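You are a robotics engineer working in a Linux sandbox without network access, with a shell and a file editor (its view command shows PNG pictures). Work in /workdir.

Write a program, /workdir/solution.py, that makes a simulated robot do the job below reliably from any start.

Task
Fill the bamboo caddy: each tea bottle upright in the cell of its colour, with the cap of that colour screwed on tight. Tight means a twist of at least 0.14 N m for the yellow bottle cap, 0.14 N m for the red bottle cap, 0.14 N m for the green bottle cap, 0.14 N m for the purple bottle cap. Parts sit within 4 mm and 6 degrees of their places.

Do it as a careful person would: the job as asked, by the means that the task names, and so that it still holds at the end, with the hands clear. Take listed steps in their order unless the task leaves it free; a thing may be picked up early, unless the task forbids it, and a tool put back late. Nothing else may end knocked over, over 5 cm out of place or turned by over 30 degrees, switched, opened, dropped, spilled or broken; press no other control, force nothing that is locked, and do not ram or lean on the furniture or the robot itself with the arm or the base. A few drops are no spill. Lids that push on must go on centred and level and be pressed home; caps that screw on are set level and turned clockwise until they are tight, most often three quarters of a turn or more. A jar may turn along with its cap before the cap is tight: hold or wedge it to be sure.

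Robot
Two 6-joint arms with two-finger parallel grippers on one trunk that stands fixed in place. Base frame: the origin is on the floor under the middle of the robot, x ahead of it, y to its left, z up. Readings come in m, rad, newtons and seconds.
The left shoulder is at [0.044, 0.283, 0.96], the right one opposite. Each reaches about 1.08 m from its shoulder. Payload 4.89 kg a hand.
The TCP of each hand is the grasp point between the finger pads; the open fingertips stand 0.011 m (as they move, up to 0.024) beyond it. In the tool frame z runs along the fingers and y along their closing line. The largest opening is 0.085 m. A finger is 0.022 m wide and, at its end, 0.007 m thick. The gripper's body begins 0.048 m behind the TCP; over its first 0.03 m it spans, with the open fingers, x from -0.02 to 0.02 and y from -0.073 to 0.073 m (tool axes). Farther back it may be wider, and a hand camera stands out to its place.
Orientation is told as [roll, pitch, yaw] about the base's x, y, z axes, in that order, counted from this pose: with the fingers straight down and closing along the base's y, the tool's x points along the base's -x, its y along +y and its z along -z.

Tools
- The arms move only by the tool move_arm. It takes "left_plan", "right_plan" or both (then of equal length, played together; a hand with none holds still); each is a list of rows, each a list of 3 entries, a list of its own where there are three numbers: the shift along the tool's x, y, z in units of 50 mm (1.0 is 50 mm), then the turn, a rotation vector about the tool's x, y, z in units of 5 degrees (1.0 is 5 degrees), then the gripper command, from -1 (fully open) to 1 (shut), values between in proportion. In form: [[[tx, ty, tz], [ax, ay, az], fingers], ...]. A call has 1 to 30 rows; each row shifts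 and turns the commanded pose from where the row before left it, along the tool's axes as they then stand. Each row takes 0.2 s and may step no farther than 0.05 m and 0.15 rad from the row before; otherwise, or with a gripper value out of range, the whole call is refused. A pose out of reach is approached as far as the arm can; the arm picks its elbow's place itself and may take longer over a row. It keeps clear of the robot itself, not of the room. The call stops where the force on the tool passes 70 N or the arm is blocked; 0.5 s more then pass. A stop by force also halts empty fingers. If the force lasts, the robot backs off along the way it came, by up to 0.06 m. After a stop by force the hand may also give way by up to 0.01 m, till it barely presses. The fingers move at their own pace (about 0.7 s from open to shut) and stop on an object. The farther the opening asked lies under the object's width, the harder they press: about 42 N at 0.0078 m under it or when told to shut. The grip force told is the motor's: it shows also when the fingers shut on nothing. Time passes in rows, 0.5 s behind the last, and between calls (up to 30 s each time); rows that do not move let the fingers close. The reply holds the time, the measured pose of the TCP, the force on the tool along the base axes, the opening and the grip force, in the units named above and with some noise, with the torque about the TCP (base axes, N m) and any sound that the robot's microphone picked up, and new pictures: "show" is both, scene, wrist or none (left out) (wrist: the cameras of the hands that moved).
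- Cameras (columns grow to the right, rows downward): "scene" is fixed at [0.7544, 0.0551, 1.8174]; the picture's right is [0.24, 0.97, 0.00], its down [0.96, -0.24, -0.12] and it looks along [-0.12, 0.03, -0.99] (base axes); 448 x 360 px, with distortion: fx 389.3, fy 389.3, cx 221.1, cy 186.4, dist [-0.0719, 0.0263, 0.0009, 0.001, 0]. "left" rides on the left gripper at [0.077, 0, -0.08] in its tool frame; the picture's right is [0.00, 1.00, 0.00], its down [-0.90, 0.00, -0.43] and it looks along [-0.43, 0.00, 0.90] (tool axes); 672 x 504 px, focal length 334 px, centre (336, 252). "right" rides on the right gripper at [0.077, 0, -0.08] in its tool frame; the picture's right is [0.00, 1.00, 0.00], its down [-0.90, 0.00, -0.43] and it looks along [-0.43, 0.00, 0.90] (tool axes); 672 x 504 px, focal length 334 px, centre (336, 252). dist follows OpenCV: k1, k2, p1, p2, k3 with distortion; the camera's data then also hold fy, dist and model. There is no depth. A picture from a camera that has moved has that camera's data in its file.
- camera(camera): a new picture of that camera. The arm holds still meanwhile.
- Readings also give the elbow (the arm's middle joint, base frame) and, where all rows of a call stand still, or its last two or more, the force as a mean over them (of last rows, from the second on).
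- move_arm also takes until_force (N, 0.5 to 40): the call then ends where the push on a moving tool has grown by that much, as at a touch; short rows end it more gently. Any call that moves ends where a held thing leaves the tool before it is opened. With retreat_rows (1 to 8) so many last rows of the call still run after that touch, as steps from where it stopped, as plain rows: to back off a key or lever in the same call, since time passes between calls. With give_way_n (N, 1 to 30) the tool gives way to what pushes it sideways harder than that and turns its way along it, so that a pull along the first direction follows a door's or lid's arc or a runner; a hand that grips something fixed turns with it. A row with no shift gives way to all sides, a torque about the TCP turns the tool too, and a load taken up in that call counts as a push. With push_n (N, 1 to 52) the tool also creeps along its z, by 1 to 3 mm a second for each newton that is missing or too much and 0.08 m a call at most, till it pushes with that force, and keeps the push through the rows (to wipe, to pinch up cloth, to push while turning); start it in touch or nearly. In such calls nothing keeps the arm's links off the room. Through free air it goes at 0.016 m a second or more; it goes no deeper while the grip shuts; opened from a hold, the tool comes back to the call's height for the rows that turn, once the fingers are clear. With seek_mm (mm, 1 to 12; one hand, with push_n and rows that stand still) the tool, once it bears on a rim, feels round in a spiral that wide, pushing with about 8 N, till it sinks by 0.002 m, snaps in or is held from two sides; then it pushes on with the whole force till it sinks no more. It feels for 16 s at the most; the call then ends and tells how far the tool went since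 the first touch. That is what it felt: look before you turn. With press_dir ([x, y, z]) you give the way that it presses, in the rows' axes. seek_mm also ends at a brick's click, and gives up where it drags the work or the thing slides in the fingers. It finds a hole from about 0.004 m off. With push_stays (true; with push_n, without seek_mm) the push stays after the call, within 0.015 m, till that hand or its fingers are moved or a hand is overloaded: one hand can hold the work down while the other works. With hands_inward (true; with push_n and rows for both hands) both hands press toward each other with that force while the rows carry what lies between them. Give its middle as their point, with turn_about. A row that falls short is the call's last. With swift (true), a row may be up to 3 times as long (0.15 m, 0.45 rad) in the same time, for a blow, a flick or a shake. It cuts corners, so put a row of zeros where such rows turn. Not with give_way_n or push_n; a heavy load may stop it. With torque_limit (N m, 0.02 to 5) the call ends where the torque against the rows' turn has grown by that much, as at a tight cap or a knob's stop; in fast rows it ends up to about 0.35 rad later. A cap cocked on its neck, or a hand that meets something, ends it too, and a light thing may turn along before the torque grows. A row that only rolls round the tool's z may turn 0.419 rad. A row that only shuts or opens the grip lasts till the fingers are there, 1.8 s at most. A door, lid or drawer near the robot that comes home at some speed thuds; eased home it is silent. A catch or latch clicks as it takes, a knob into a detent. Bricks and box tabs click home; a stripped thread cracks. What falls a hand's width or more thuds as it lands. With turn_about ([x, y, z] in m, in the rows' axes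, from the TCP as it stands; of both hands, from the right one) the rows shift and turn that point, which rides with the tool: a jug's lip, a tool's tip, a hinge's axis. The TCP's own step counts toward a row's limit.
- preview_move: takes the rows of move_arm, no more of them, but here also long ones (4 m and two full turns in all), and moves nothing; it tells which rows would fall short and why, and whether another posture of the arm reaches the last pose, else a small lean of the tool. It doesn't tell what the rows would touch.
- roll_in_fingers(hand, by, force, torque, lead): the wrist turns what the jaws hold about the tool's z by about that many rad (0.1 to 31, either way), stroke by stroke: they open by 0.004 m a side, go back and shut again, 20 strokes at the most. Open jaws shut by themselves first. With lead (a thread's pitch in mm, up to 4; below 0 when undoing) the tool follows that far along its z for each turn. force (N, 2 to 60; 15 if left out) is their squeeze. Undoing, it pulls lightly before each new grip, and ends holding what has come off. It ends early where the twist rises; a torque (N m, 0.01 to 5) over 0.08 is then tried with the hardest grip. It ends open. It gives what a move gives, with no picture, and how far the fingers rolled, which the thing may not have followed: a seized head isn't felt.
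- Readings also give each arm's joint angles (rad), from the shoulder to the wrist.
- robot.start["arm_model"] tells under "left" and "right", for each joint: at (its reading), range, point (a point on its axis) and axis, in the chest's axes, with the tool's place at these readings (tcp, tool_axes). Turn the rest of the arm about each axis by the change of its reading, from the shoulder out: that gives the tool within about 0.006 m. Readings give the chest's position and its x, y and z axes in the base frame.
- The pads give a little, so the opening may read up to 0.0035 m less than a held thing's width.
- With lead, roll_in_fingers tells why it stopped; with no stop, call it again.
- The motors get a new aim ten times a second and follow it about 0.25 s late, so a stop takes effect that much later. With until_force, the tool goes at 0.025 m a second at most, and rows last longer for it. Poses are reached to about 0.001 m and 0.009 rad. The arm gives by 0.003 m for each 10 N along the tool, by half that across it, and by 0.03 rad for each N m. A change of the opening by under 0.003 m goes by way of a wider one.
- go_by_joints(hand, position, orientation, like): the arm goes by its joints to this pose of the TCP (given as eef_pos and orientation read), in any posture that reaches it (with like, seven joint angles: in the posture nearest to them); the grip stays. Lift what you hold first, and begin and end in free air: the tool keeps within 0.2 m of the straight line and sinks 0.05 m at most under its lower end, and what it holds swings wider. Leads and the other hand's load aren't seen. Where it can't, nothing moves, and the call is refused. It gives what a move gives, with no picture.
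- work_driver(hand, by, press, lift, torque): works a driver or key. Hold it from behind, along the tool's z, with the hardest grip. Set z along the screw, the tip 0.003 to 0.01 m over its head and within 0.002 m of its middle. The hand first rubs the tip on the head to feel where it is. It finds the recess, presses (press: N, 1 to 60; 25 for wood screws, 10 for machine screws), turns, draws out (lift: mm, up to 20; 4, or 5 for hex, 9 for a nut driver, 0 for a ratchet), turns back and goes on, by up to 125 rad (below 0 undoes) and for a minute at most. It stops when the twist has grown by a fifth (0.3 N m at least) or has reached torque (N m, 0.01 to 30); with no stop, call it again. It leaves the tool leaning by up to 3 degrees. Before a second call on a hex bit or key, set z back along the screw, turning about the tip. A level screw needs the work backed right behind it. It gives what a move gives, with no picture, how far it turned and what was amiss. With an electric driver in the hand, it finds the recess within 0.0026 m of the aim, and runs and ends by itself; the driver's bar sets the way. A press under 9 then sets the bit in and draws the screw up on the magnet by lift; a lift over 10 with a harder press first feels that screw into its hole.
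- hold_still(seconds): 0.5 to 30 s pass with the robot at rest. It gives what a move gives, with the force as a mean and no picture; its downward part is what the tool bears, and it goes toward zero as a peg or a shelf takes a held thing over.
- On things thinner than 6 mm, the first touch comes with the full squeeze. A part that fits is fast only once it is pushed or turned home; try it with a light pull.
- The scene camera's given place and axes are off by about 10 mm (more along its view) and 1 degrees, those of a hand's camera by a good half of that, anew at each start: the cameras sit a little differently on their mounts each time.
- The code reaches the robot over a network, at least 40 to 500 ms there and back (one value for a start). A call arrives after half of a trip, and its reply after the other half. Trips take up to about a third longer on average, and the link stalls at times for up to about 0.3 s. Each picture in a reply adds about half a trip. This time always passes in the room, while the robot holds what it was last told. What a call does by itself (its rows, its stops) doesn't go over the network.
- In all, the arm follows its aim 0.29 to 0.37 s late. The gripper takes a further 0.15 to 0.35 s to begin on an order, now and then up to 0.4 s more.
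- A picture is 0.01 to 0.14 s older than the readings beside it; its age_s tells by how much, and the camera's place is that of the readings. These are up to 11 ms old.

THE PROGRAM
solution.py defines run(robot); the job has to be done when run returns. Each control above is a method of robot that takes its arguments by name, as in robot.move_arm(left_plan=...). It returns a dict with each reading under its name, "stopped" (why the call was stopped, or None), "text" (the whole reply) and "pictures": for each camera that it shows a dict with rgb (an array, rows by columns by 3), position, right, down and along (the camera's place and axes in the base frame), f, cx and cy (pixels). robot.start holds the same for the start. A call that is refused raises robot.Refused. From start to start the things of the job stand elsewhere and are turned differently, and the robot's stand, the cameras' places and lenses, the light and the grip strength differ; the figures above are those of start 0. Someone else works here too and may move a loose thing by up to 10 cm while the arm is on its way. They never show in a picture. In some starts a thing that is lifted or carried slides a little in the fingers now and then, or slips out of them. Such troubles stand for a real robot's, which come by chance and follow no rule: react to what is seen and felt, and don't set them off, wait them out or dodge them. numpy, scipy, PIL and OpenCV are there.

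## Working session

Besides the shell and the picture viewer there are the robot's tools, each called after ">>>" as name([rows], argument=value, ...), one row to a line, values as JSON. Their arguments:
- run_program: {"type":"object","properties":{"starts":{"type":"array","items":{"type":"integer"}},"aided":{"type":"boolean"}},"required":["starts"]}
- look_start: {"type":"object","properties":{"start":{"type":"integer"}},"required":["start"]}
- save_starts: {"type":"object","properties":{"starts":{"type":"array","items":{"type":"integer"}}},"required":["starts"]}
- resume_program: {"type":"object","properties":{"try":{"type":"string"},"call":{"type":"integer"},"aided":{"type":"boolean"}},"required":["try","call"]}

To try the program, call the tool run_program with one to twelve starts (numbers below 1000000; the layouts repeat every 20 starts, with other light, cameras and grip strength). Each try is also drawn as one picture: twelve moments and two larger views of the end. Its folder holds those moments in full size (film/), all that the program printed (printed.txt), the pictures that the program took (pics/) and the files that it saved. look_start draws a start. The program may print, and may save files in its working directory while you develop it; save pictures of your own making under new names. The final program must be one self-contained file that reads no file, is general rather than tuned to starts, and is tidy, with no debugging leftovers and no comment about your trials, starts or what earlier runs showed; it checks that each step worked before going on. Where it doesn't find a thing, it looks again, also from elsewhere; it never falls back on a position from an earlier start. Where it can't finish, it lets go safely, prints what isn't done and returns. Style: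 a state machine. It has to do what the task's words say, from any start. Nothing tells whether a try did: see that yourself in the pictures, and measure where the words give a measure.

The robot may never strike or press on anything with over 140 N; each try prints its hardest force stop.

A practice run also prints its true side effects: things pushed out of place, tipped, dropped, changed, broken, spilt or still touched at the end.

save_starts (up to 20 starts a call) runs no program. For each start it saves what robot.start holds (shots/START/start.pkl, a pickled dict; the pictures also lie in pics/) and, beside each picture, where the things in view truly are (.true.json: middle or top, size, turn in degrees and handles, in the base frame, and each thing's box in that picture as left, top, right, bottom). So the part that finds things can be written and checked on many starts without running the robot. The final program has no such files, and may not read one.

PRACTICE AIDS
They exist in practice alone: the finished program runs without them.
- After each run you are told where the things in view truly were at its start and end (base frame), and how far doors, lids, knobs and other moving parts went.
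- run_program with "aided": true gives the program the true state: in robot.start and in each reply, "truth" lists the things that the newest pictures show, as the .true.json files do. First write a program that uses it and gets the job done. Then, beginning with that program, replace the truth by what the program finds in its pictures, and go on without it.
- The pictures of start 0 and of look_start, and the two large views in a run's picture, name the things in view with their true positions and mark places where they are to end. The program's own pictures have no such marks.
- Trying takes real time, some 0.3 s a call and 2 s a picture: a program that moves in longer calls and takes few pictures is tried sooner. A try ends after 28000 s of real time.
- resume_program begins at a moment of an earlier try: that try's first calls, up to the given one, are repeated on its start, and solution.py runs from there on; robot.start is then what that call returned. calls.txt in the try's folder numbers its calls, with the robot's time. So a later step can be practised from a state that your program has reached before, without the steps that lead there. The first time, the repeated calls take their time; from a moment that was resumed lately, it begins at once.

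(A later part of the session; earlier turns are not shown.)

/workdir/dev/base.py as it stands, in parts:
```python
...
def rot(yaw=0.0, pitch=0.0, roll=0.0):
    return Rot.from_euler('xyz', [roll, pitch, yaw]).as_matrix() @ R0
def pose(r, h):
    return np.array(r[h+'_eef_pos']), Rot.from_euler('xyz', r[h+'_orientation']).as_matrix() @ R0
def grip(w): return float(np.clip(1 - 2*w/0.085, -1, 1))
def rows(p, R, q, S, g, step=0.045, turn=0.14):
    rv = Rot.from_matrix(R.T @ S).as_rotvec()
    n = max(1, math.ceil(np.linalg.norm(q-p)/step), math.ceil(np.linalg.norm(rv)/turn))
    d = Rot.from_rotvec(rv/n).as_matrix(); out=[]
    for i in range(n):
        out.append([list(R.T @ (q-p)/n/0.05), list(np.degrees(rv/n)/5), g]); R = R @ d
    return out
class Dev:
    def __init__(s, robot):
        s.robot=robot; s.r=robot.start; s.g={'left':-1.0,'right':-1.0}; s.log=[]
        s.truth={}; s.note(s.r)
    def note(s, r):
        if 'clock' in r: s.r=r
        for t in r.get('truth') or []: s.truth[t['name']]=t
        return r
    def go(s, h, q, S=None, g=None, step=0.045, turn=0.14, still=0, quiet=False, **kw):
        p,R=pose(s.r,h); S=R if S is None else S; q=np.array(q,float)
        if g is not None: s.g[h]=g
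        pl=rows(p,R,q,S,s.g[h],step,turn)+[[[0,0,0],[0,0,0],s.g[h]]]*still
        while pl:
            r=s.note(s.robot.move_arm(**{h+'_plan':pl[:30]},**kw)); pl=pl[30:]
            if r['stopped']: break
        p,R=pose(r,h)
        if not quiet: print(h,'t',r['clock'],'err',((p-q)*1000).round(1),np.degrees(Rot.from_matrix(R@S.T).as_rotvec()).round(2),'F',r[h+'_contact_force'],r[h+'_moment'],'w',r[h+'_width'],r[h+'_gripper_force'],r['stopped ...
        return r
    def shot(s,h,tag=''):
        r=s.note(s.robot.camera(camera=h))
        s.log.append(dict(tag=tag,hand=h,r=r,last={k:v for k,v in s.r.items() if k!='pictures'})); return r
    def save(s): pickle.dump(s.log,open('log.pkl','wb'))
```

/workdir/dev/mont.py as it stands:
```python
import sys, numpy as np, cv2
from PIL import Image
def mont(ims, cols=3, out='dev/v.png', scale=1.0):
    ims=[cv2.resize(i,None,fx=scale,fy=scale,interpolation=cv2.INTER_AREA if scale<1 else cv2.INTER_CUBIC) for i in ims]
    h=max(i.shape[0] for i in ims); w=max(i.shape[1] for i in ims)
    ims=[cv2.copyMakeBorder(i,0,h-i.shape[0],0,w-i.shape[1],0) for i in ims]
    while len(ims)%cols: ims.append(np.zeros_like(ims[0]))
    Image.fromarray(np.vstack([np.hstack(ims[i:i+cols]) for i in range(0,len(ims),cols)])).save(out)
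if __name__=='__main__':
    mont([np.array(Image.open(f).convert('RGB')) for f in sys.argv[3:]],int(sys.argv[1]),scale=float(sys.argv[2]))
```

```bash
cd /workdir; cat > dev/rect.py <<'E'
import pickle,sys,numpy as np,cv2
sys.path.insert(0,'dev')
from mont import *
def proj(pc,P):
    d=P-pc['position']; z=d@pc['along']
    return np.stack([pc['cx']+pc['f']*(d@pc['right'])/z,pc['cy']+pc['f']*(d@pc['down'])/z],-1)
def rect(pc,o,u,v,w,h,res):
    a,b=np.meshgrid((np.arange(w)-w/2)*res,(np.arange(h)-h/2)*res)
    P=np.array(o)+a[...,None]*np.array(u)+b[...,None]*np.array(v)
    m=proj(pc,P).astype(np.float32)
    return cv2.remap(pc['rgb'],m[...,0],m[...,1],cv2.INTER_CUBIC)
if __name__=='__main__':
    L=pickle.load(open('runs/004_start0/log.pkl','rb'))
    y=np.radians(-116); u=[np.cos(y),np.sin(y),0]; v=[np.sin(y),-np.cos(y),0]
    ims=[]
    for i in (3,7):
        im=rect(L[i]['r']['pictures'][L[i]['hand']],[0.768,0.039,0.852],u,v,1600,450,0.0002)
        for k in range(0,1600,50): im[:8,k]=255
        for k in range(25,450,50): im[k,:8]=255
        ims.append(im)
    mont(ims,1)
E
python3 dev/rect.py
```

```text
(no output)
```

View /workdir/dev/v.png

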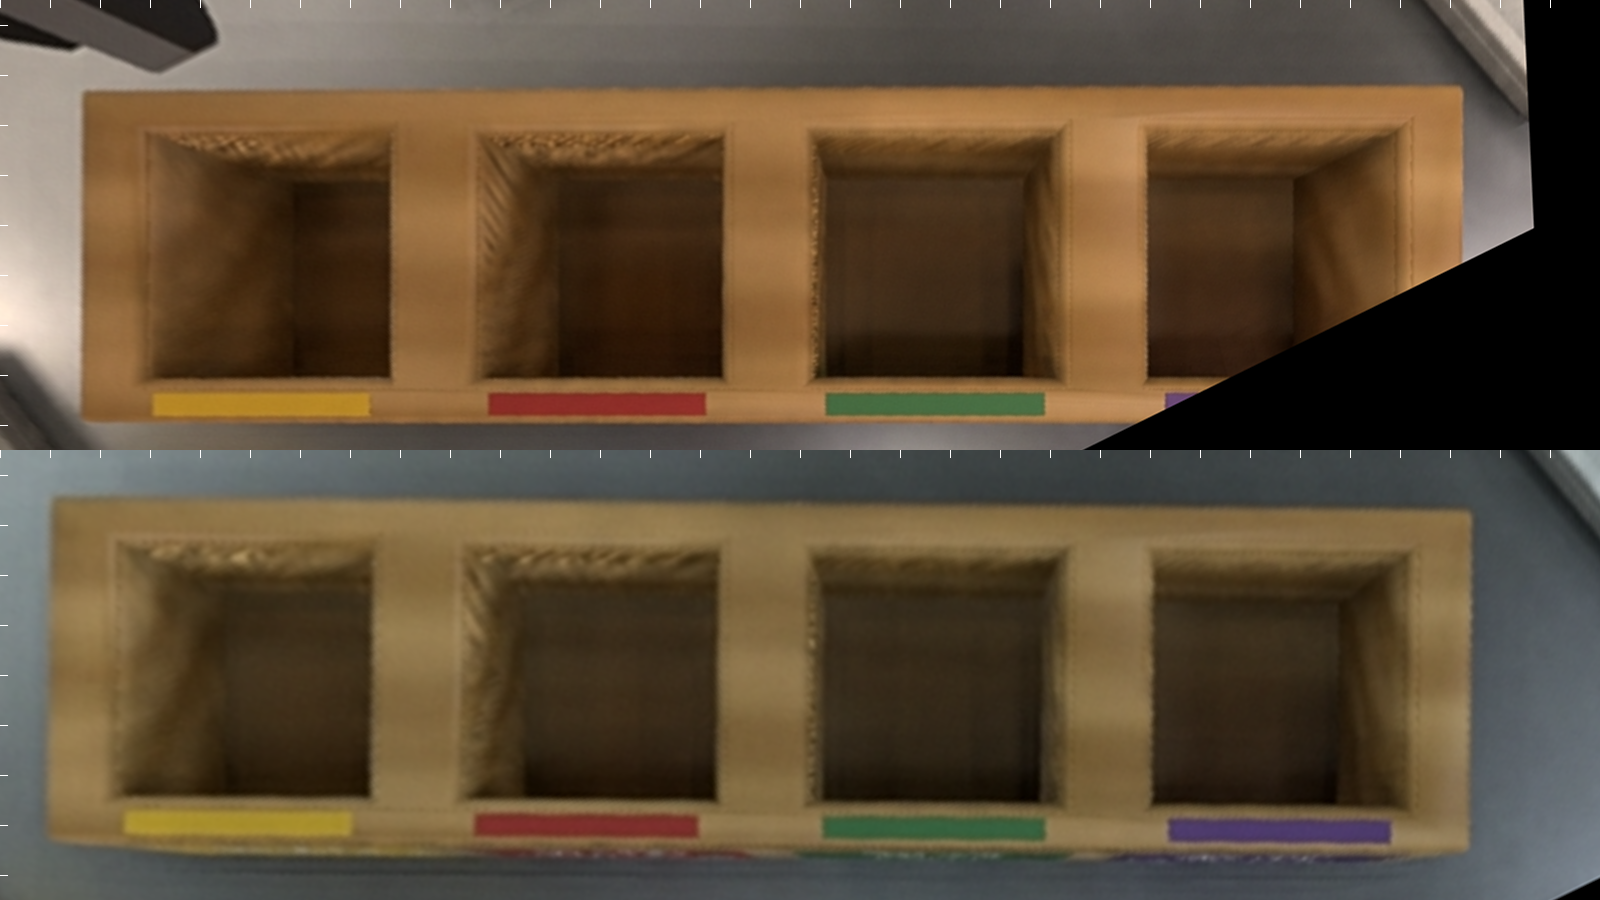

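```bash
cd /workdir; python3 - <<'E'
s=open('dev/base.py').read()
a=s.index("    def go(s"); b=s.index("    def shot")
s=s[:a]+'''    def go(s, h, q=None, S=None, g=None, step=0.03, turn=0.12, still=0, quiet=False, tag='', **kw):
        p,R=s.cmd[h]; S=R if S is None else S; q=p if q is None else np.array(q,float)
        if g is not None: s.g[h]=g
        pl=rows(p,R,q,S,s.g[h],step,turn)+[[[0,0,0],[0,0,0],s.g[h]]]*still
        s.cmd[h]=(q,S)
        while pl:
            r=s.note(s.robot.move_arm(**{h+'_plan':pl[:30]},**kw)); pl=pl[30:]
            if r['stopped']: break
        p,R=pose(r,h)
        if r['stopped'] or kw.keys()&{'push_n','give_way_n'}: s.cmd[h]=(p,R)
        if not quiet: print(tag,h[0],'t',r['clock'],'p',p,'err',((p-q)*1000).round(1),np.degrees(Rot.from_matrix(R@S.T).as_rotvec()).round(2),'F',r[h+'_contact_force'],r[h+'_moment'],'w',r[h+'_width'],r[h+'_gripper_force'],r['stopped'],{k:v for k,v in r.items() if not k.startswith(('left','right','chest')) and k not in('clock','text','stopped','truth','pictures')})
        return r
    def fine(s,h,q,S,tol=0.0007,n=4):
        q=np.array(q,float)
        for i in range(n):
            p,R=pose(s.r,h); c,C=s.cmd[h]
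            if np.linalg.norm((p-q)[:2])<tol: break
            s.go(h,q if i==0 else c+0.5*(q-p),S,step=0.005,tag='fine')
'''+s[b:]
s=s.replace("s.truth={}; s.note(s.r)","s.truth={}; s.note(s.r); s.cmd={h:pose(s.r,h) for h in s.g}")
open('dev/base.py','w').write(s)
E
cat > dev/e3.py <<'E'
def wrap(a,p): return (a+p/2)%p-p/2
def run(robot):
    d=Dev(robot); T=dict(d.truth); h='left'
    d.go('right',[0.5,-0.4,1.15])
    b=T['mint tea bottle']; B=np.array(b['centre'])
    d.go(h,[0.60,0.26,1.05],rot(0,-0.9)); d.go(h,[0.60,0.26,0.93]); d.shot(h,'side'); d.go(h,[0.60,0.26,1.05])
    yaw=wrap(math.radians(b['yaw']),math.pi/2)-math.pi/2
    print('yaw',yaw)
    S=rot(yaw)
    d.go(h,[B[0],B[1],1.0],S,g=grip(0.068)); d.shot(h,'above')
    d.go(h,[B[0],B[1],0.96],step=0.008);d.fine(h,[B[0],B[1],0.96],S); d.shot(h,'above2')
    d.go(h,[B[0],B[1],0.896],until_force=8,step=0.005); d.shot(h,'around')
    d.go(h,g=1.0,still=2); d.shot(h,'closed')
    d.go(h,[B[0],B[1],1.04],step=0.015,still=3); d.shot(h,'lifted')
    c=T['bamboo bottle caddy']; cy=math.radians(c['yaw']); C=np.array(c['centre'])+0.034*np.array([math.cos(cy),math.sin(cy),0])
    S=rot(wrap(cy,math.pi))
    d.go(h,[C[0],C[1],1.0],S,step=0.02); d.go(h,[C[0],C[1],0.95],step=0.008); d.fine(h,[C[0],C[1],0.95],S); d.shot(h,'over cell')
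    d.go(h,[C[0],C[1],0.885],until_force=6,step=0.004); print(d.r['text']); d.shot(h,'in'); print(d.truth['mint tea bottle'],d.truth['bamboo bottle caddy'])
    d.go(h,g=grip(0.068),still=2)
    d.go(h,d.cmd[h][0]+[0,0,0.12],step=0.015); d.shot(h,'after');print(d.truth['mint tea bottle'],d.truth['bamboo bottle caddy'])
    d.go(h,[0.5,0.4,1.15],rot())
    d.save()
E
cat dev/base.py dev/e3.py > solution.py
```

```text
(no output)
```

>>> run_program(starts=[0], aided=true)

```text
start 0: the program ran to its end; ended at 52 s after 27 calls; force stops 0; side effects: none; picture: runs/006_start0/film.png
truly, at the start (base frame, m): bamboo bottle caddy middle [0.768, 0.039, 0.826], turned -116.0 degrees; chrysanthemum tea bottle middle [0.798, 0.273, 0.872], turned -74.0 degrees; hawthorn tea bottle middle [0.686, 0.337, 0.872], turned -82.0 degrees; mint tea bottle middle [0.7, 0.261, 0.872], turned 24.0 degrees; mulberry tea bottle middle [0.78, 0.357, 0.872], turned -82.0 degrees; yellow bottle cap middle [0.7, -0.195, 0.817], turned -76.0 degrees; red bottle cap middle [0.795, -0.228, 0.817], turned 102.0 degrees; green bottle cap middle [0.774, -0.177, 0.817], turned -76.0 degrees; purple bottle cap middle [0.718, -0.269, 0.817], turned -76.0 degrees; cap board middle [0.746, -0.223, 0.805], turned -76.0 degrees; bottle board middle [0.742, 0.305, 0.805], turned -78.0 degrees
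truly, at the end (base frame, m): bamboo bottle caddy middle [0.768, 0.039, 0.826], turned -116.0 degrees; chrysanthemum tea bottle middle [0.798, 0.273, 0.872], turned -74.0 degrees; hawthorn tea bottle middle [0.686, 0.337, 0.872], turned -82.0 degrees; mint tea bottle middle [0.753, 0.008, 0.874], turned 154.0 degrees; mulberry tea bottle middle [0.78, 0.357, 0.872], turned -82.0 degrees; yellow bottle cap middle [0.7, -0.195, 0.817], turned -76.0 degrees; red bottle cap middle [0.795, -0.228, 0.817], turned 102.0 degrees; green bottle cap middle [0.774, -0.177, 0.817], turned -76.0 degrees; purple bottle cap middle [0.718, -0.269, 0.817], turned -76.0 degrees; bottle board middle [0.742, 0.305, 0.805], turned -78.0 degrees
truly, parts that move: kitchen scale tare button slides from 0 (shut) to 2 (open) mm: -0 at the start, -0 to -0 on the way, -0 at the end; kettle switch turns from 0 (shut) to 14 (open) degrees: 0 at the start, 0 to 0 on the way, 0 at the end
4 p [0.7536 0.0089 0.951 ] err [0.5 0.5 1. ] [-0.05  0.15 -0.29] F [-0.9, -0.6, -1.8] [0.0, -0.02, -0.02] w 0.048 41.0 None {}
 l t 42.0 p [0.7522 0.0088 0.8991] err [-0.9  0.4 14.1] [-0.05  0.15 -0.29] F [0.5, 0.1, -1.7] [0.02, 0.02, -0.01] w 0.048 41.8 stopped in row 17 (left hand): the force on the tool changed by as much as was asked; the commanded pose now lies on the row's line, as far along as the tool got {'stopped in row 17 (left hand)': "the force on the tool changed by as much as was asked; the commanded pose now lies on the row's line, as far along as the tool got"}
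clock: 42.0
left_eef_pos: [0.7522, 0.0088, 0.8991]
left_orientation: [0.002, 0.002, 1.112]
left_contact_force: [0.5, 0.1, -1.7]
left_moment: [0.02, 0.02, -0.01]
left_width: 0.048
left_gripper_force: 41.8
left_joint angles: [0.368, 0.84, 0.0, 0.998, 1.834, 1.569, 1.48]
left_elbow: [0.3517, 0.3002, 1.2428]
right_eef_pos: [0.5026, -0.4034, 1.1505]
right_orientation: [0.0, 0.0, 0.0]
right_contact_force: [0.0, -0.9, 0.6]
right_moment: [-0.03, -0.02, 0.0]
right_width: 0.085
right_gripper_force: 0.0
right_joint angles: [-0.271, -0.164, 0.0, 1.702, 1.538, 1.571, -0.271]
right_elbow: [-0.0025, -0.3941, 1.3776]
left joints allow a turn about the tool's z of: [4.538, -1.571]
chest position: [-0.0, 0.0, 0.96]
chest axes: [[1.0, 0.0, 0.0], [0.0, 1.0, 0.0], [0.0, 0.0, 1.0]]
stopped in row 17 (left hand): the force on the tool changed by as much as was asked; the commanded pose now lies on the row's line, as far along as the tool got
{'name': 'mint tea bottle', 'centre': [0.752, 0.008, 0.874], 'size': [0.048, 0.048, 0.128], 'yaw': 154.0, 'tilt': 0, 'foot_top_z': [0.81, 0.938]} {'name': 'bamboo bottle caddy', 'centre': [0.768, 0.039, 0.826], 'size': [0.28, 0.068, 0.052], 'yaw': -116.0, 'tilt': 0, 'foot_top_z': [0.8, 0.852]}
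 l t 44.7 p [0.7534 0.0085 0.8991] err [ 1.2 -0.3  0. ] [0. 0. 0.] F [-1.1, -0.1, 0.1] [0.01, 0.0, -0.01] w 0.0684 0.1 None {}
 l t 47.2 p [0.7525 0.0081 1.0182] err [ 0.3 -0.7 -0.9] [0. 0. 0.] F [0.2, 0.8, -0.6] [0.01, -0.04, -0.02] w 0.0684 0.0 None {}
{'name': 'mint tea bottle', 'centre': [0.753, 0.008, 0.874], 'size': [0.048, 0.048, 0.128], 'yaw': 154.0, 'tilt': 0, 'foot_top_z': [0.81, 0.938]} {'name': 'bamboo bottle caddy', 'centre': [0.768, 0.039, 0.826], 'size': [0.28, 0.068, 0.052], 'yaw': -116.0, 'tilt': 0, 'foot_top_z': [0.8, 0.852]}
 l t 52.1 p [0.4993 0.4001 1.1481] err [-0.7  0.1 -1.9] [ 0.11 -0.29  0.  ] F [0.2, 0.1, -0.4] [0.02, -0.02, -0.02] w 0.0684 0.1 None {}
```

```bash
cd /workdir; head -c 3000 runs/006_start0/printed.txt; python3 -c "
import pickle,sys; sys.path.insert(0,'dev')
from mont import *
L=pickle.load(open('runs/006_start0/log.pkl','rb'))
mont([L[i]['r']['pictures'][L[i]['hand']]['rgb'] for i in (0,2,4,5,6,8)],3,scale=0.9)
"
```

```text
 r t 2.6 p [ 0.5023 -0.4036  1.1507] err [ 2.3 -3.6  0.7] [ 0.23 -0.11  0.  ] F [0.4, -0.6, -0.2] [-0.02, -0.01, 0.04] w 0.085 0.1 None {}
 l t 5.2 p [0.6009 0.2604 1.0493] err [ 0.9  0.4 -0.7] [-0.07  0.06 -0.15] F [1.2, 0.0, -0.8] [0.0, -0.01, 0.02] w 0.0851 0.0 None {}
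 l t 7.0 p [0.6018 0.259  0.9299] err [ 1.8 -1.  -0.1] [-0.   -0.06 -0.11] F [0.7, -0.2, 1.2] [0.03, 0.01, 0.04] w 0.0851 0.1 None {}
 l t 9.2 p [0.5985 0.2616 1.05  ] err [-1.5  1.6  0. ] [-0.07  0.06 -0.2 ] F [0.0, -0.1, 0.1] [0.02, -0.03, 0.0] w 0.0851 0.0 None {}
yaw -1.1519173063162573
 l t 12.8 p [0.6993 0.2612 0.9993] err [-0.7  0.2 -0.7] [ 0.01  0.26 -0.23] F [0.9, 0.5, -0.3] [-0.05, 0.0, 0.01] w 0.0684 0.2 None {}
 l t 15.4 p [0.699  0.2616 0.9597] err [-1.   0.6 -0.3] [-0.09  0.21 -0.12] F [-0.5, 0.0, -0.7] [-0.03, 0.01, -0.03] w 0.0684 0.1 None {}
fine l t 16.6 p [0.699  0.2617 0.9598] err [-1.   0.7 -0.2] [-0.05  0.1  -0.12] F [0.7, 0.2, -0.8] [0.01, 0.0, 0.0] w 0.0684 0.0 None {}
fine l t 17.8 p [0.6998 0.2603 0.9598] err [-0.7 -0.4 -0.3] [-0.09  0.21 -0.12] F [0.0, -0.3, -0.5] [0.0, 0.0, 0.0] w 0.0684 0.1 None {}
fine l t 18.9 p [0.6999 0.2616 0.9599] err [-0.7  0.6 -0.3] [-0.05  0.1  -0.12] F [0.3, 0.4, 0.2] [0.05, 0.0, 0.01] w 0.0684 0.1 None {}
 l t 23.0 p [0.7011 0.2608 0.8966] err [ 1.1 -0.2  0.6] [-0.09  0.21 -0.12] F [0.0, 0.2, 0.6] [0.0, 0.0, -0.01] w 0.0684 0.0 None {}
 l t 25.7 p [0.7007 0.2607 0.8969] err [ 0.7 -0.3  0.9] [-0.05  0.1  -0.12] F [-0.8, 0.6, -0.9] [0.02, -0.02, 0.02] w 0.048 41.1 None {}
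 l t 29.7 p [0.7018 0.261  1.0409] err [1.8 0.  0.9] [-0.09  0.21 -0.12] F [0.7, -0.3, -2.6] [-0.04, 0.01, 0.01] w 0.048 41.6 None {}
 l t 35.0 p [0.7533 0.0091 1.0008] err [0.2 0.7 0.8] [-0.1   0.18 -0.29] F [0.4, 0.2, -2.2] [-0.03, 0.0, 0.03] w 0.048 41.4 None {}
 l t 37.4 p [0.7536 0.0089 0.951 ] err [0.5 0.5 1. ] [-0.05  0.15 -0.29] F [-0.9, -0.6, -1.8] [0.0, -0.02, -0.02] w 0.048 41.0 None {}
 l t 42.0 p [0.7522 0.0088 0.8991] err [-0.9  0.4 14.1] [-0.05  0.15 -0.29] F [0.5, 0.1, -1.7] [0.02, 0.02, -0.01] w 0.048 41.8 stopped in row 17 (left hand): the force on the tool changed by as much as was asked; the commanded pose now lies on the row's line, as far along as the tool got {'stopped in row 17 (left hand)': "the force on the tool changed by as much as was asked; the commanded pose now lies on the row's line, as far along as the tool got"}
clock: 42.0
left_eef_pos: [0.7522, 0.0088, 0.8991]
left_orientation: [0.002, 0.002, 1.112]
left_contact_force: [0.5, 0.1, -1.7]
left_moment: [0.02, 0.02, -0.01]
left_width: 0.048
left_gripper_force: 41.8
left_joint angles: [0.368, 0.84, 0.0, 0.998, 1.834, 1.569, 1.48]
left_elbow: [0.3517, 0.3002, 1.2428]
right_eef_pos: [0.5026, -0.4034, 1.1505]
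right_orientation: [0.0, 0.0, 0.0]
right_contact_force: [0.0, -0.9, 0.6]
right_moment: [-0.03, -0.02, 0.0]
right_width: 0.085
right_gripper_force: 0.0
right_joint angles: [-0.271, -0.164, 0.0, 1.702, 1.538, 1.571, -0.271]
right_elbow: [-0.0025, -0.3941, 1.3776]
left joints a
```

View /workdir/dev/v.png

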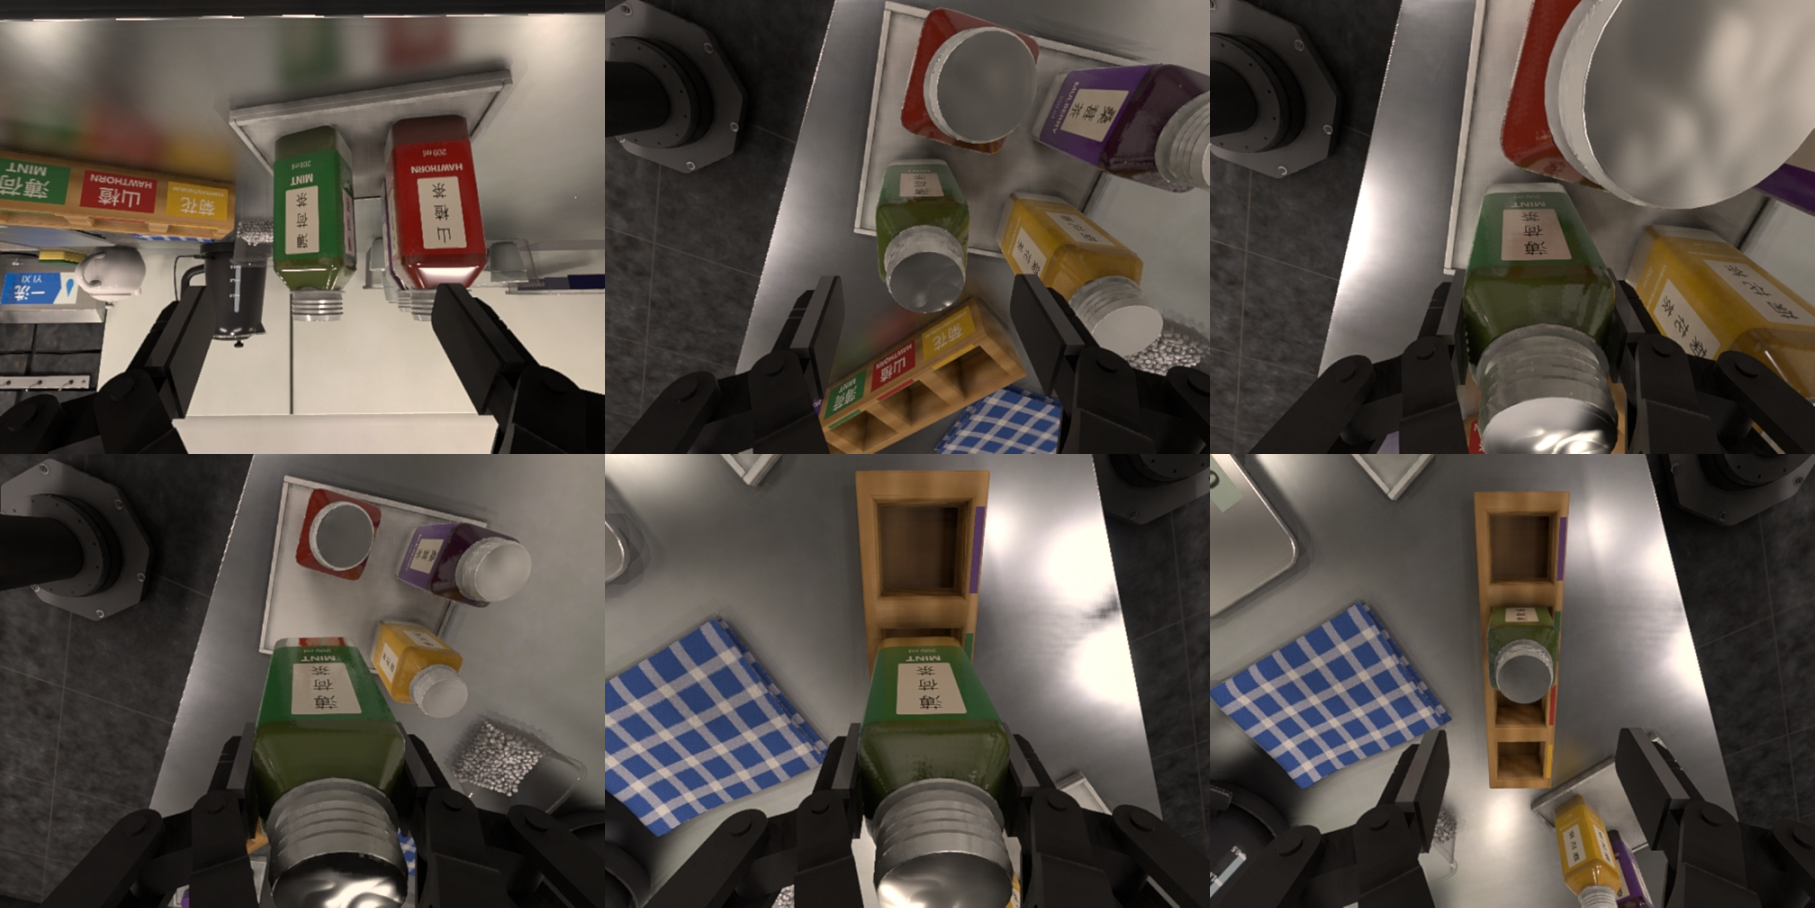

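```bash
cd /workdir; sed -i "s/,{k:v for k,v in r.items() if not k.startswith(('left','right','chest')) and k not in('clock','text','stopped','truth','pictures')})/,{k:v for k,v in r.items() if not k.startswith(('left','right','chest','stopped')) and k not in('clock','text','stopped','truth','pictures')})/; s/r\['stopped'\],{/(r['stopped'] or '')[:90],{/" dev/base.py
cat > dev/e4.py <<'E'
def run(robot):
    d=Dev(robot); h='right'
    d.note(robot.camera(camera='scene')); T=dict(d.truth)
    K=np.array(T['green bottle cap']['centre']); B=np.array(T['mint tea bottle']['centre'])
    S=rot(0.9)
    d.go(h,[K[0],K[1],0.92],S,g=grip(0.06)); d.shot(h,'above')
    d.go(h,[K[0],K[1],0.86],step=0.01); d.fine(h,[K[0],K[1],0.86],S); d.shot(h,'above2')
    d.go(h,[K[0],K[1],0.82],until_force=4,step=0.003)
    d.go(h,[K[0],K[1],0.835],step=0.003)
    d.go(h,g=1.0,still=2); d.shot(h,'closed')
    d.go(h,[K[0],K[1],1.02],step=0.015,still=2); d.shot(h,'lifted'); print(d.truth['green bottle cap'])
    S=rot(2.9)
    d.go(h,[B[0],B[1],1.0],S,step=0.02); d.go(h,[B[0],B[1],0.975],step=0.006); d.fine(h,[B[0],B[1],0.975],S); d.shot(h,'over')
    print(d.truth['green bottle cap'],d.truth['mint tea bottle'])
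    d.go(h,[B[0],B[1],0.935],until_force=5,step=0.003); d.shot(h,'on'); print(d.truth['green bottle cap'])
    for k in range(11):
        r=d.note(robot.move_arm(right_plan=[[[0,0,0],[0,0,2.5],1.0]]*2+[[[0,0,0],[0,0,0],1.0]]*2,push_n=6,torque_limit=0.2))
        print(k,r['clock'],r['right_eef_pos'],r['right_orientation'],r['right_contact_force'],r['right_moment'],r['right_width'],r['stopped'],{k:v for k,v in r.items() if not k.startswith(('left','right','chest','stopped')) and k not in('clock','text','stopped','truth','pictures')})
        if r['stopped']: break
    d.shot(h,'turned'); print(d.truth['green bottle cap'],d.truth['mint tea bottle'],d.truth['bamboo bottle caddy'])
    print(r['text'])
    d.save()
E
cat dev/base.py dev/e4.py > solution.py
```

```text
(no output)
```

>>> resume_program(try="runs/006_start0", call=27, aided=true)

```text
start 0: the program ran to its end; ended at 108 s after 34 calls; force stops 0; side effects: cap green is still touched; picture: runs/007_start0/film.png
truly, at the start (base frame, m): bamboo bottle caddy middle [0.768, 0.039, 0.826], turned -116.0 degrees; chrysanthemum tea bottle middle [0.798, 0.273, 0.872], turned -74.0 degrees; hawthorn tea bottle middle [0.686, 0.337, 0.872], turned -82.0 degrees; mint tea bottle middle [0.7, 0.261, 0.872], turned 24.0 degrees; mulberry tea bottle middle [0.78, 0.357, 0.872], turned -82.0 degrees; yellow bottle cap middle [0.7, -0.195, 0.817], turned -76.0 degrees; red bottle cap middle [0.795, -0.228, 0.817], turned 102.0 degrees; green bottle cap middle [0.774, -0.177, 0.817], turned -76.0 degrees; purple bottle cap middle [0.718, -0.269, 0.817], turned -76.0 degrees; cap board middle [0.746, -0.223, 0.805], turned -76.0 degrees; bottle board middle [0.742, 0.305, 0.805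], turned -78.0 degrees
truly, at the end (base frame, m): bamboo bottle caddy middle [0.768, 0.039, 0.826], turned -116.0 degrees; chrysanthemum tea bottle middle [0.798, 0.273, 0.872], turned -74.0 degrees; hawthorn tea bottle middle [0.686, 0.337, 0.872], turned -82.0 degrees; mint tea bottle middle [0.753, 0.009, 0.874], turned 151.0 degrees; mulberry tea bottle middle [0.78, 0.357, 0.872], turned -82.0 degrees; yellow bottle cap middle [0.7, -0.195, 0.817], turned -76.0 degrees; red bottle cap middle [0.794, -0.23, 0.817], turned 102.0 degrees; green bottle cap middle [0.754, 0.01, 0.937], turned 123.0 degrees; purple bottle cap middle [0.718, -0.269, 0.817], turned -76.0 degrees; dish cloth middle [0.984, 0.002, 0.803]; cap board middle [0.746, -0.223, 0.805], turned -76.0 degrees; rock sugar tub middle [1.0, 0.19, 0.835], turned -87.0 degrees; bottle board middle [0.742, 0.305, 0.805], turned -78.0 degrees; kitchen scale tare button middle [0.914, -0.27, 0.819], slid to -0.0 (shut 0.0, open 0.002); kitchen scale middle [1.0, -0.215, 0.809], turned -90.0 degrees; kettle switch middle [1.158, 0.028, 0.838], turned to 0.0 degrees (shut 0.0, open 14.0)
truly, parts that move: kitchen scale tare button slides from 0 (shut) to 2 (open) mm: -0 at the start, -0 to -0 on the way, -0 at the end; kettle switch turns from 0 (shut) to 14 (open) degrees: 0 at the start, 0 to 0 on the way, 0 at the end
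1, 'foot_top_z': [0.937, 0.955]}
0 89.4 [0.753, 0.0087, 0.956] [0.005, 0.0, 2.468] [-0.5, 0.6, 1.4] [-0.04, 0.06, 0.0] 0.0407 None {}
1 91.2 [0.7533, 0.0092, 0.9557] [0.007, 0.0, 2.03] [-2.0, 1.5, 6.8] [-0.05, 0.1, 0.06] 0.0407 None {}
2 93.0 [0.7532, 0.0089, 0.9556] [0.004, -0.004, 1.593] [-0.4, 1.0, 6.0] [0.01, 0.12, 0.02] 0.0407 None {}
3 94.7 [0.7537, 0.0097, 0.9553] [0.005, 0.002, 1.156] [1.9, 1.7, 5.7] [0.08, 0.08, 0.04] 0.0407 None {}
4 96.5 [0.7535, 0.0094, 0.9551] [0.003, 0.002, 0.717] [1.3, 2.0, 5.4] [0.11, 0.14, 0.02] 0.0407 None {}
5 98.3 [0.7539, 0.0093, 0.9549] [0.002, 0.005, 0.282] [-0.1, -1.0, 6.2] [0.2, 0.07, -0.01] 0.0407 None {}
6 100.0 [0.7541, 0.0091, 0.9548] [0.002, 0.002, -0.155] [-0.1, -0.2, 5.4] [0.16, 0.1, 0.0] 0.0407 None {}
7 101.8 [0.7538, 0.0092, 0.9546] [0.0, -0.004, -0.592] [0.2, 0.0, 5.0] [0.17, -0.01, 0.0] 0.0404 None {}
8 103.6 [0.7536, 0.0081, 0.9543] [0.005, -0.004, -1.028] [0.8, -0.4, 6.4] [0.07, -0.07, 0.05] 0.0404 None {}
9 105.3 [0.7537, 0.0083, 0.9541] [0.003, -0.005, -1.463] [0.9, -1.8, 5.8] [0.06, -0.11, 0.04] 0.0404 None {}
10 107.1 [0.7536, 0.0081, 0.9539] [0.004, -0.004, -1.9] [0.1, -2.1, 6.3] [-0.11, -0.1, 0.03] 0.0404 None {}
{'name': 'green bottle cap', 'centre': [0.754, 0.01, 0.937], 'size': [0.041, 0.041, 0.018], 'yaw': 123.0, 'tilt': 1, 'foot_top_z': [0.928, 0.946]} {'name': 'mint tea bottle', 'centre': [0.753, 0.009, 0.874], 'size': [0.048, 0.048, 0.128], 'yaw': 151.0, 'tilt': 1, 'foot_top_z': [0.81, 0.939]} {'name': 'bamboo bottle caddy', 'centre': [0.768, 0.039, 0.826], 'size': [0.28, 0.068, 0.052], 'yaw': -116.0, 'tilt': 0, 'foot_top_z': [0.8, 0.852]}
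clock: 107.1
left_eef_pos: [0.4995, 0.4, 1.1491]
left_orientation: [0.0, -0.003, 0.003]
left_contact_force: [-0.2, 0.1, 1.1]
left_mean force: [-0.06, 0.11, -0.15]
left_moment: [0.02, -0.03, -0.05]
left_width: 0.0686
left_gripper_force: 0.1
left_joint angles: [-0.264, -0.173, 0.0, 1.714, 1.545, 1.571, -0.26]
left_elbow: [-0.0076, 0.3911, 1.3796]
right_eef_pos: [0.7536, 0.0081, 0.9539]
right_orientation: [0.004, -0.004, -1.9]
right_contact_force: [0.1, -2.1, 6.3]
right_mean force: [-0.86, -1.21, 5.94]
right_moment: [-0.11, -0.1, 0.03]
right_width: 0.0404
right_gripper_force: 41.2
right_joint angles: [0.389, 0.838, 0.0, 0.859, 1.695, 1.576, 2.292]
right_elbow: [0.3513, -0.2925, 1.2465]
right joints allow a turn about the tool's z of: [0.698, -5.236]
chest position: [-0.0002, 0.0, 0.96]
chest axes: [[1.0, 0.0, 0.0002], [0.0, 1.0, 0.0], [-0.0002, 0.0, 1.0]]
```

```bash
cd /workdir; head -20 runs/007_start0/printed.txt | cut -c1-260; tail -3 runs/007_start0/calls.txt; python3 -c "
import pickle,sys; sys.path.insert(0,'dev')
from mont import *
L=pickle.load(open('runs/007_start0/log.pkl','rb'))
mont([L[i]['r']['pictures'][L[i]['hand']]['rgb'] for i in (0,2,3,4,5,6)],3,scale=0.8)
"
```

```text
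 r t 55.5 p [ 0.7743 -0.1796  0.9182] err [ 0.3 -2.6 -1.8] [-0.02  0.16  0.06] F [0.2, -1.0, -0.1] [0.02, 0.01, -0.02] w 0.0602 0.1  {}
 r t 58.3 p [ 0.7732 -0.1781  0.8589] err [-0.8 -1.1 -1.1] [ 0.18 -0.14  0.  ] F [-0.7, 0.0, 0.0] [-0.01, -0.01, -0.01] w 0.0602 0.0  {}
fine r t 59.5 p [ 0.7732 -0.1781  0.8591] err [-0.8 -1.1 -0.9] [ 0.18 -0.14  0.  ] F [0.0, 0.1, 0.8] [-0.03, 0.01, 0.02] w 0.0602 0.0  {}
fine r t 60.7 p [ 0.7732 -0.1768  0.859 ] err [-1.2 -0.4 -1.4] [ 0.09 -0.07  0.  ] F [-0.2, -0.3, -0.3] [-0.04, -0.02, 0.01] w 0.0602 0.2  {}
fine r t 61.8 p [ 0.7743 -0.1774  0.8601] err [-0.5 -0.9 -0.8] [ 0.18 -0.14  0.  ] F [-0.2, -0.5, 0.0] [-0.03, -0.03, 0.01] w 0.0602 0.1  {}
 r t 65.7 p [ 0.7741 -0.1775  0.8296] err [ 0.1 -0.5  9.6] [ 0.22 -0.1   0.  ] F [0.0, 0.1, 1.4] [0.02, 0.04, 0.01] w 0.0602 0.1 stopped in row 12 (right hand): the force on the tool changed by as much as was asked; the {}
 r t 67.0 p [ 0.7743 -0.1757  0.8347] err [ 0.3  1.3 -0.3] [-0.04 -0.04 -0.  ] F [-0.1, -0.7, 0.5] [0.01, 0.01, 0.0] w 0.0602 0.0  {}
 r t 69.6 p [ 0.7743 -0.1757  0.8346] err [ 0.3  1.3 -0.4] [-0.04 -0.04 -0.  ] F [0.4, 0.8, 0.5] [0.0, 0.01, 0.01] w 0.0407 41.3  {}
 r t 74.1 p [ 0.7739 -0.1766  1.0185] err [-0.1  0.4 -1.5] [-0.04 -0.04 -0.  ] F [-0.7, 0.5, -0.4] [-0.02, -0.01, 0.0] w 0.0407 42.2  {}
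{'name': 'green bottle cap', 'centre': [0.773, -0.178, 1.001], 'size': [0.041, 0.041, 0.018], 'yaw': -76.0, 'tilt': 1, 'foot_top_z': [0.992, 1.01]}
 r t 79.0 p [0.7523 0.009  1.0001] err [-0.7  1.   0.1] [-0.19 -0.07 -0.34] F [0.0, -0.1, -0.7] [-0.04, -0.01, 0.0] w 0.0407 41.9  {}
 r t 81.0 p [0.7547 0.0086 0.9748] err [ 1.7  0.6 -0.2] [-0.19 -0.07  0.23] F [0.1, 0.1, -0.5] [-0.01, 0.01, -0.01] w 0.0407 41.5  {}
fine r t 82.1 p [0.7546 0.0086 0.9749] err [ 1.6  0.6 -0.1] [-0.19 -0.07  0.23] F [0.1, -0.7, 0.1] [0.02, -0.02, 0.0] w 0.0407 41.4  {}
fine r t 83.3 p [0.7536 0.0087 0.9739] err [ 1.4  1.  -1.1] [-0.19 -0.07  0.11] F [0.5, 0.1, -0.4] [-0.02, -0.01, 0.01] w 0.0407 41.6  {}
fine r t 84.5 p [0.7526 0.0081 0.9748] err [ 0.7  0.7 -0.8] [-0.19 -0.07  0.11] F [0.4, -0.6, 0.1] [0.01, -0.02, 0.01] w 0.0407 41.7  {}
{'name': 'green bottle cap', 'centre': [0.754, 0.008, 0.957], 'size': [0.041, 0.041, 0.018], 'yaw': 39.0, 'tilt': 1, 'foot_top_z': [0.948, 0.966]} {'name': 'mint tea bottle', 'centre': [0.753, 0.008, 0.874], 'size': [0.048, 0.048, 0.128], 'yaw': 154.0, 'tilt':
 r t 87.2 p [0.7534 0.0087 0.9632] err [ 0.4  0.7 28.2] [-0.19 -0.07  0.11] F [-0.3, 0.1, 0.4] [-0.02, 0.02, 0.01] w 0.0407 41.5 stopped in row 7 (right hand): the force on the tool changed by as much as was asked; the  {}
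{'name': 'green bottle cap', 'centre': [0.755, 0.008, 0.946], 'size': [0.041, 0.041, 0.018], 'yaw': 39.0, 'tilt': 1, 'foot_top_z': [0.937, 0.955]}
0 89.4 [0.753, 0.0087, 0.956] [0.005, 0.0, 2.468] [-0.5, 0.6, 1.4] [-0.04, 0.06, 0.0] 0.0407 None {}
1 91.2 [0.7533, 0.0092, 0.9557] [0.007, 0.0, 2.03] [-2.0, 1.5, 6.8] [-0.05, 0.1, 0.06] 0.0407 None {}
59 105.3 s move_arm
60 107.1 s move_arm
61 107.4 s camera
```

View /workdir/dev/v.png

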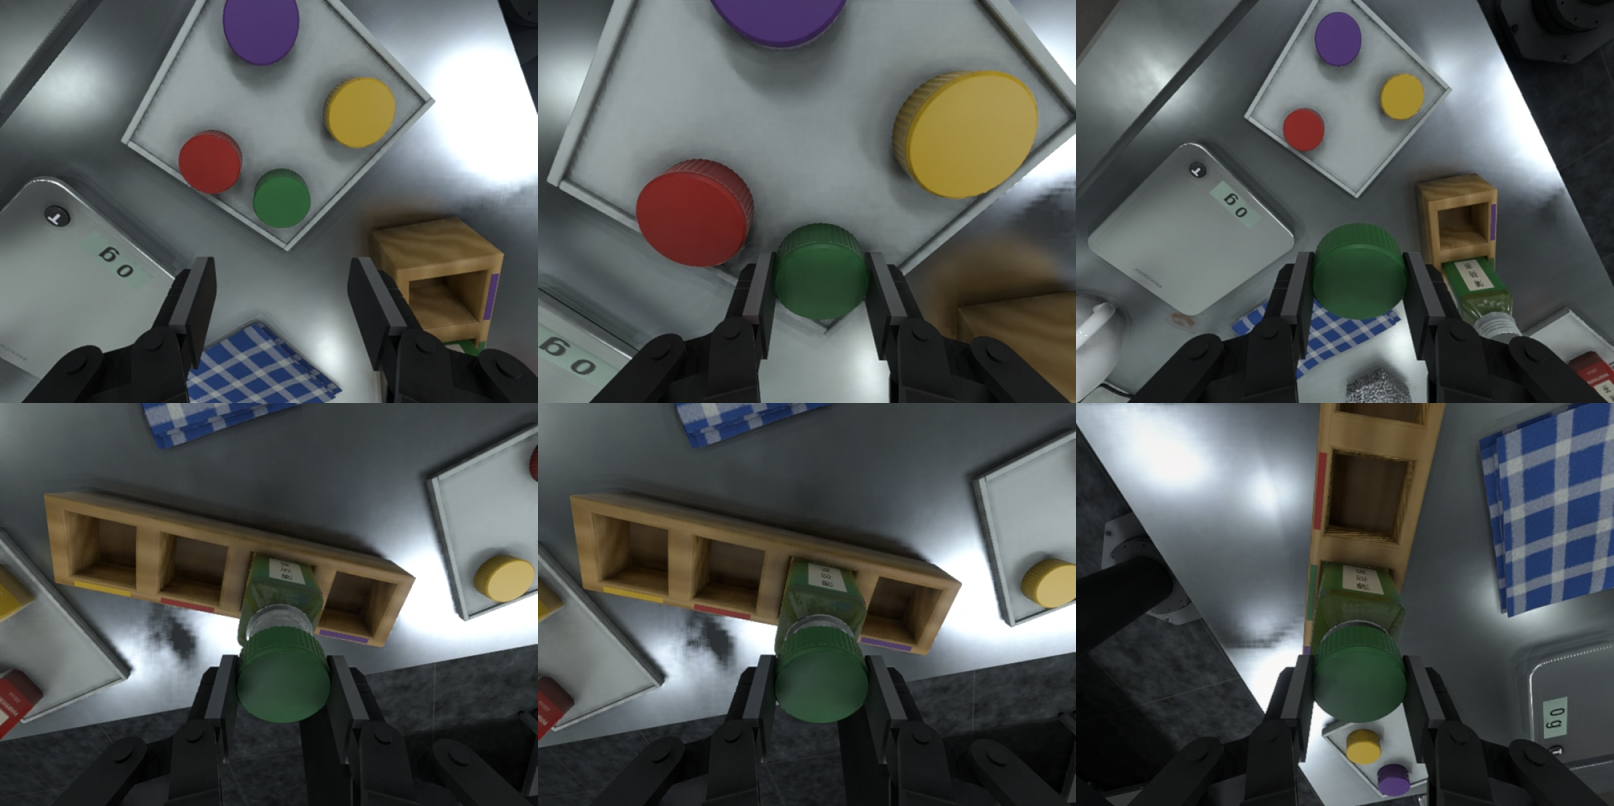

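```bash
cd /workdir; cat > dev/e5.py <<'E'
def run(robot):
    d=Dev(robot); h='right'; d.g[h]=1.0
    d.go(h,g=grip(0.055),still=2)
    p=d.cmd[h][0]
    d.go(h,p,rot(0.0)); d.go(h,p,rot(1.9)); d.go(h,g=1.0,still=1)
    d.shot(h,'re'); print(d.truth['green bottle cap'])
    for k in range(30):
        r=d.note(robot.move_arm(right_plan=[[[0,0,0],[0,0,0.7],1.0]]*3+[[[0,0,0],[0,0,0],1.0]]*2,push_n=5))
        print(k,r['clock'],r['right_eef_pos'],r['right_orientation'],r['right_contact_force'],r['right_moment'],r['right_width'],r['stopped'])
        if r['stopped'] or r['right_moment'][2]>0.12:
            d.shot(h,'turned'); print([(d.truth[n]['centre'],d.truth[n]['yaw'],d.truth[n]['tilt']) for n in ('green bottle cap','mint tea bottle','bamboo bottle caddy')])
            d.n=getattr(d,'n',0)+1
            if d.n>3 or r['right_moment'][2]>0.45: break
    d.save()
E
cat dev/base.py dev/e5.py > solution.py
```

```text
(no output)
```

>>> resume_program(try="runs/007_start0", call=60, aided=true)

```text
start 0: the program ran to its end; ended at 174 s after 35 calls; force stops 0; side effects: cap green is still touched; picture: runs/008_start0/film.png
truly, at the start (base frame, m): bamboo bottle caddy middle [0.768, 0.039, 0.826], turned -116.0 degrees; chrysanthemum tea bottle middle [0.798, 0.273, 0.872], turned -74.0 degrees; hawthorn tea bottle middle [0.686, 0.337, 0.872], turned -82.0 degrees; mint tea bottle middle [0.7, 0.261, 0.872], turned 24.0 degrees; mulberry tea bottle middle [0.78, 0.357, 0.872], turned -82.0 degrees; yellow bottle cap middle [0.7, -0.195, 0.817], turned -76.0 degrees; red bottle cap middle [0.795, -0.228, 0.817], turned 102.0 degrees; green bottle cap middle [0.774, -0.177, 0.817], turned -76.0 degrees; purple bottle cap middle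 [0.718, -0.269, 0.817], turned -76.0 degrees; cap board middle [0.746, -0.223, 0.805], turned -76.0 degrees; bottle board middle [0.742, 0.305, 0.805], turned -78.0 degrees
truly, at the end (base frame, m): bamboo bottle caddy middle [0.768, 0.039, 0.826], turned -116.0 degrees; chrysanthemum tea bottle middle [0.798, 0.273, 0.872], turned -74.0 degrees; hawthorn tea bottle middle [0.686, 0.337, 0.872], turned -82.0 degrees; mint tea bottle middle [0.753, 0.009, 0.874], turned 152.0 degrees; mulberry tea bottle middle [0.78, 0.357, 0.872], turned -82.0 degrees; yellow bottle cap middle [0.7, -0.195, 0.817], turned -76.0 degrees; red bottle cap middle [0.794, -0.23, 0.817], turned 102.0 degrees; green bottle cap middle [0.754, 0.008, 0.934], turned -138.0 degrees; purple bottle cap middle [0.718, -0.269, 0.817], turned -76.0 degrees; dish cloth middle [0.984, 0.002, 0.803]; cap board middle [0.746, -0.223, 0.805], turned -76.0 degrees; rock sugar tub middle [1.0, 0.19, 0.835], turned -87.0 degrees; bottle board middle [0.742, 0.305, 0.805], turned -78.0 degrees; kitchen scale tare button middle [0.914, -0.27, 0.819], slid to -0.0 (shut 0.0, open 0.002); kitchen scale middle [1.0, -0.215, 0.809], turned -90.0 degrees; kettle switch middle [1.158, 0.028, 0.838], turned to 0.0 degrees (shut 0.0, open 14.0)
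truly, parts that move: kitchen scale tare button slides from 0 (shut) to 2 (open) mm: -0 at the start, -0 to -0 on the way, -0 at the end; kettle switch turns from 0 (shut) to 14 (open) degrees: 0 at the start, 0 to 0 on the way, 0 at the end
-0.001, -0.004, 0.616] [0.6, -0.8, 5.3] [0.0, 0.06, 0.04] 0.0411 None
7 134.7 [0.7534, 0.0089, 0.9492] [-0.002, -0.003, 0.436] [-0.8, 0.9, 5.6] [0.0, 0.07, 0.03] 0.0411 None
8 136.6 [0.7534, 0.0089, 0.9491] [-0.002, -0.004, 0.249] [-0.7, -0.9, 4.9] [-0.02, 0.05, 0.01] 0.0411 None
9 138.6 [0.7534, 0.0089, 0.949] [-0.002, -0.005, 0.066] [-1.4, 0.0, 5.7] [0.0, 0.07, 0.01] 0.0411 None
10 140.6 [0.7534, 0.0089, 0.9489] [-0.002, -0.005, -0.115] [-0.2, -0.2, 3.9] [-0.02, 0.06, 0.04] 0.0411 None
11 142.5 [0.7534, 0.0089, 0.9488] [-0.002, -0.005, -0.302] [-1.2, -0.4, 6.1] [-0.05, 0.08, 0.02] 0.0411 None
12 144.5 [0.7534, 0.0089, 0.9487] [-0.002, -0.005, -0.482] [-1.2, -0.1, 3.0] [-0.02, 0.04, 0.0] 0.0411 None
13 146.5 [0.7534, 0.0089, 0.9487] [-0.002, -0.005, -0.661] [-1.3, -0.1, 4.7] [-0.01, 0.02, 0.04] 0.0411 None
14 148.4 [0.7533, 0.009, 0.9485] [0.0, -0.005, -0.852] [-0.7, 0.8, 4.4] [0.03, 0.1, 0.01] 0.0411 None
15 150.4 [0.7533, 0.009, 0.9484] [0.0, -0.005, -1.028] [-1.4, 0.9, 5.7] [0.01, 0.03, 0.02] 0.0411 None
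16 152.4 [0.7533, 0.0089, 0.9483] [0.0, -0.005, -1.216] [-1.4, 1.1, 4.1] [-0.02, 0.03, 0.03] 0.0411 None
17 154.3 [0.7533, 0.0089, 0.9482] [0.0, -0.006, -1.396] [-0.4, 0.3, 4.3] [-0.01, 0.1, 0.01] 0.0411 None
18 156.3 [0.7533, 0.0089, 0.9481] [0.0, -0.005, -1.581] [-0.7, 0.2, 4.2] [-0.04, 0.07, 0.05] 0.0411 None
19 158.3 [0.7533, 0.0089, 0.948] [0.0, -0.005, -1.766] [-0.3, -0.3, 3.2] [-0.01, 0.05, 0.01] 0.0411 None
20 160.2 [0.7534, 0.009, 0.9478] [0.0, -0.003, -1.946] [-1.0, 0.2, 4.4] [0.01, 0.06, 0.05] 0.0411 None
21 162.2 [0.7534, 0.009, 0.9477] [0.0, -0.003, -2.129] [-0.2, -0.2, 5.8] [-0.03, 0.07, 0.04] 0.0411 None
22 164.2 [0.7534, 0.009, 0.9477] [0.0, -0.003, -2.312] [-0.3, 0.3, 3.7] [-0.03, 0.05, 0.03] 0.0411 None
23 166.1 [0.7534, 0.009, 0.9476] [-0.002, -0.004, -2.502] [-0.3, -0.3, 4.0] [-0.05, -0.02, 0.02] 0.0411 None
24 168.1 [0.7536, 0.0087, 0.9475] [-0.003, -0.003, -2.67] [-1.3, 1.2, 4.5] [0.06, 0.05, 0.04] 0.0411 None
25 169.2 [0.7536, 0.0086, 0.9475] [-0.003, -0.003, -2.67] [-1.3, 1.0, 4.1] [0.02, 0.09, 0.01] 0.0411 None
26 170.4 [0.7536, 0.0086, 0.9475] [-0.003, -0.003, -2.67] [-1.0, 1.8, 3.9] [0.02, 0.08, 0.05] 0.0411 None
27 171.6 [0.7536, 0.0086, 0.9475] [-0.003, -0.003, -2.67] [-0.9, 1.6, 4.9] [0.04, 0.04, 0.04] 0.0411 None
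28 172.7 [0.7536, 0.0086, 0.9475] [-0.003, -0.003, -2.67] [-1.9, 2.0, 4.7] [0.03, 0.08, 0.02] 0.0411 None
29 173.9 [0.7536, 0.0085, 0.9475] [-0.003, -0.003, -2.67] [-1.4, 1.3, 4.6] [0.04, 0.08, 0.03] 0.0411 None
```

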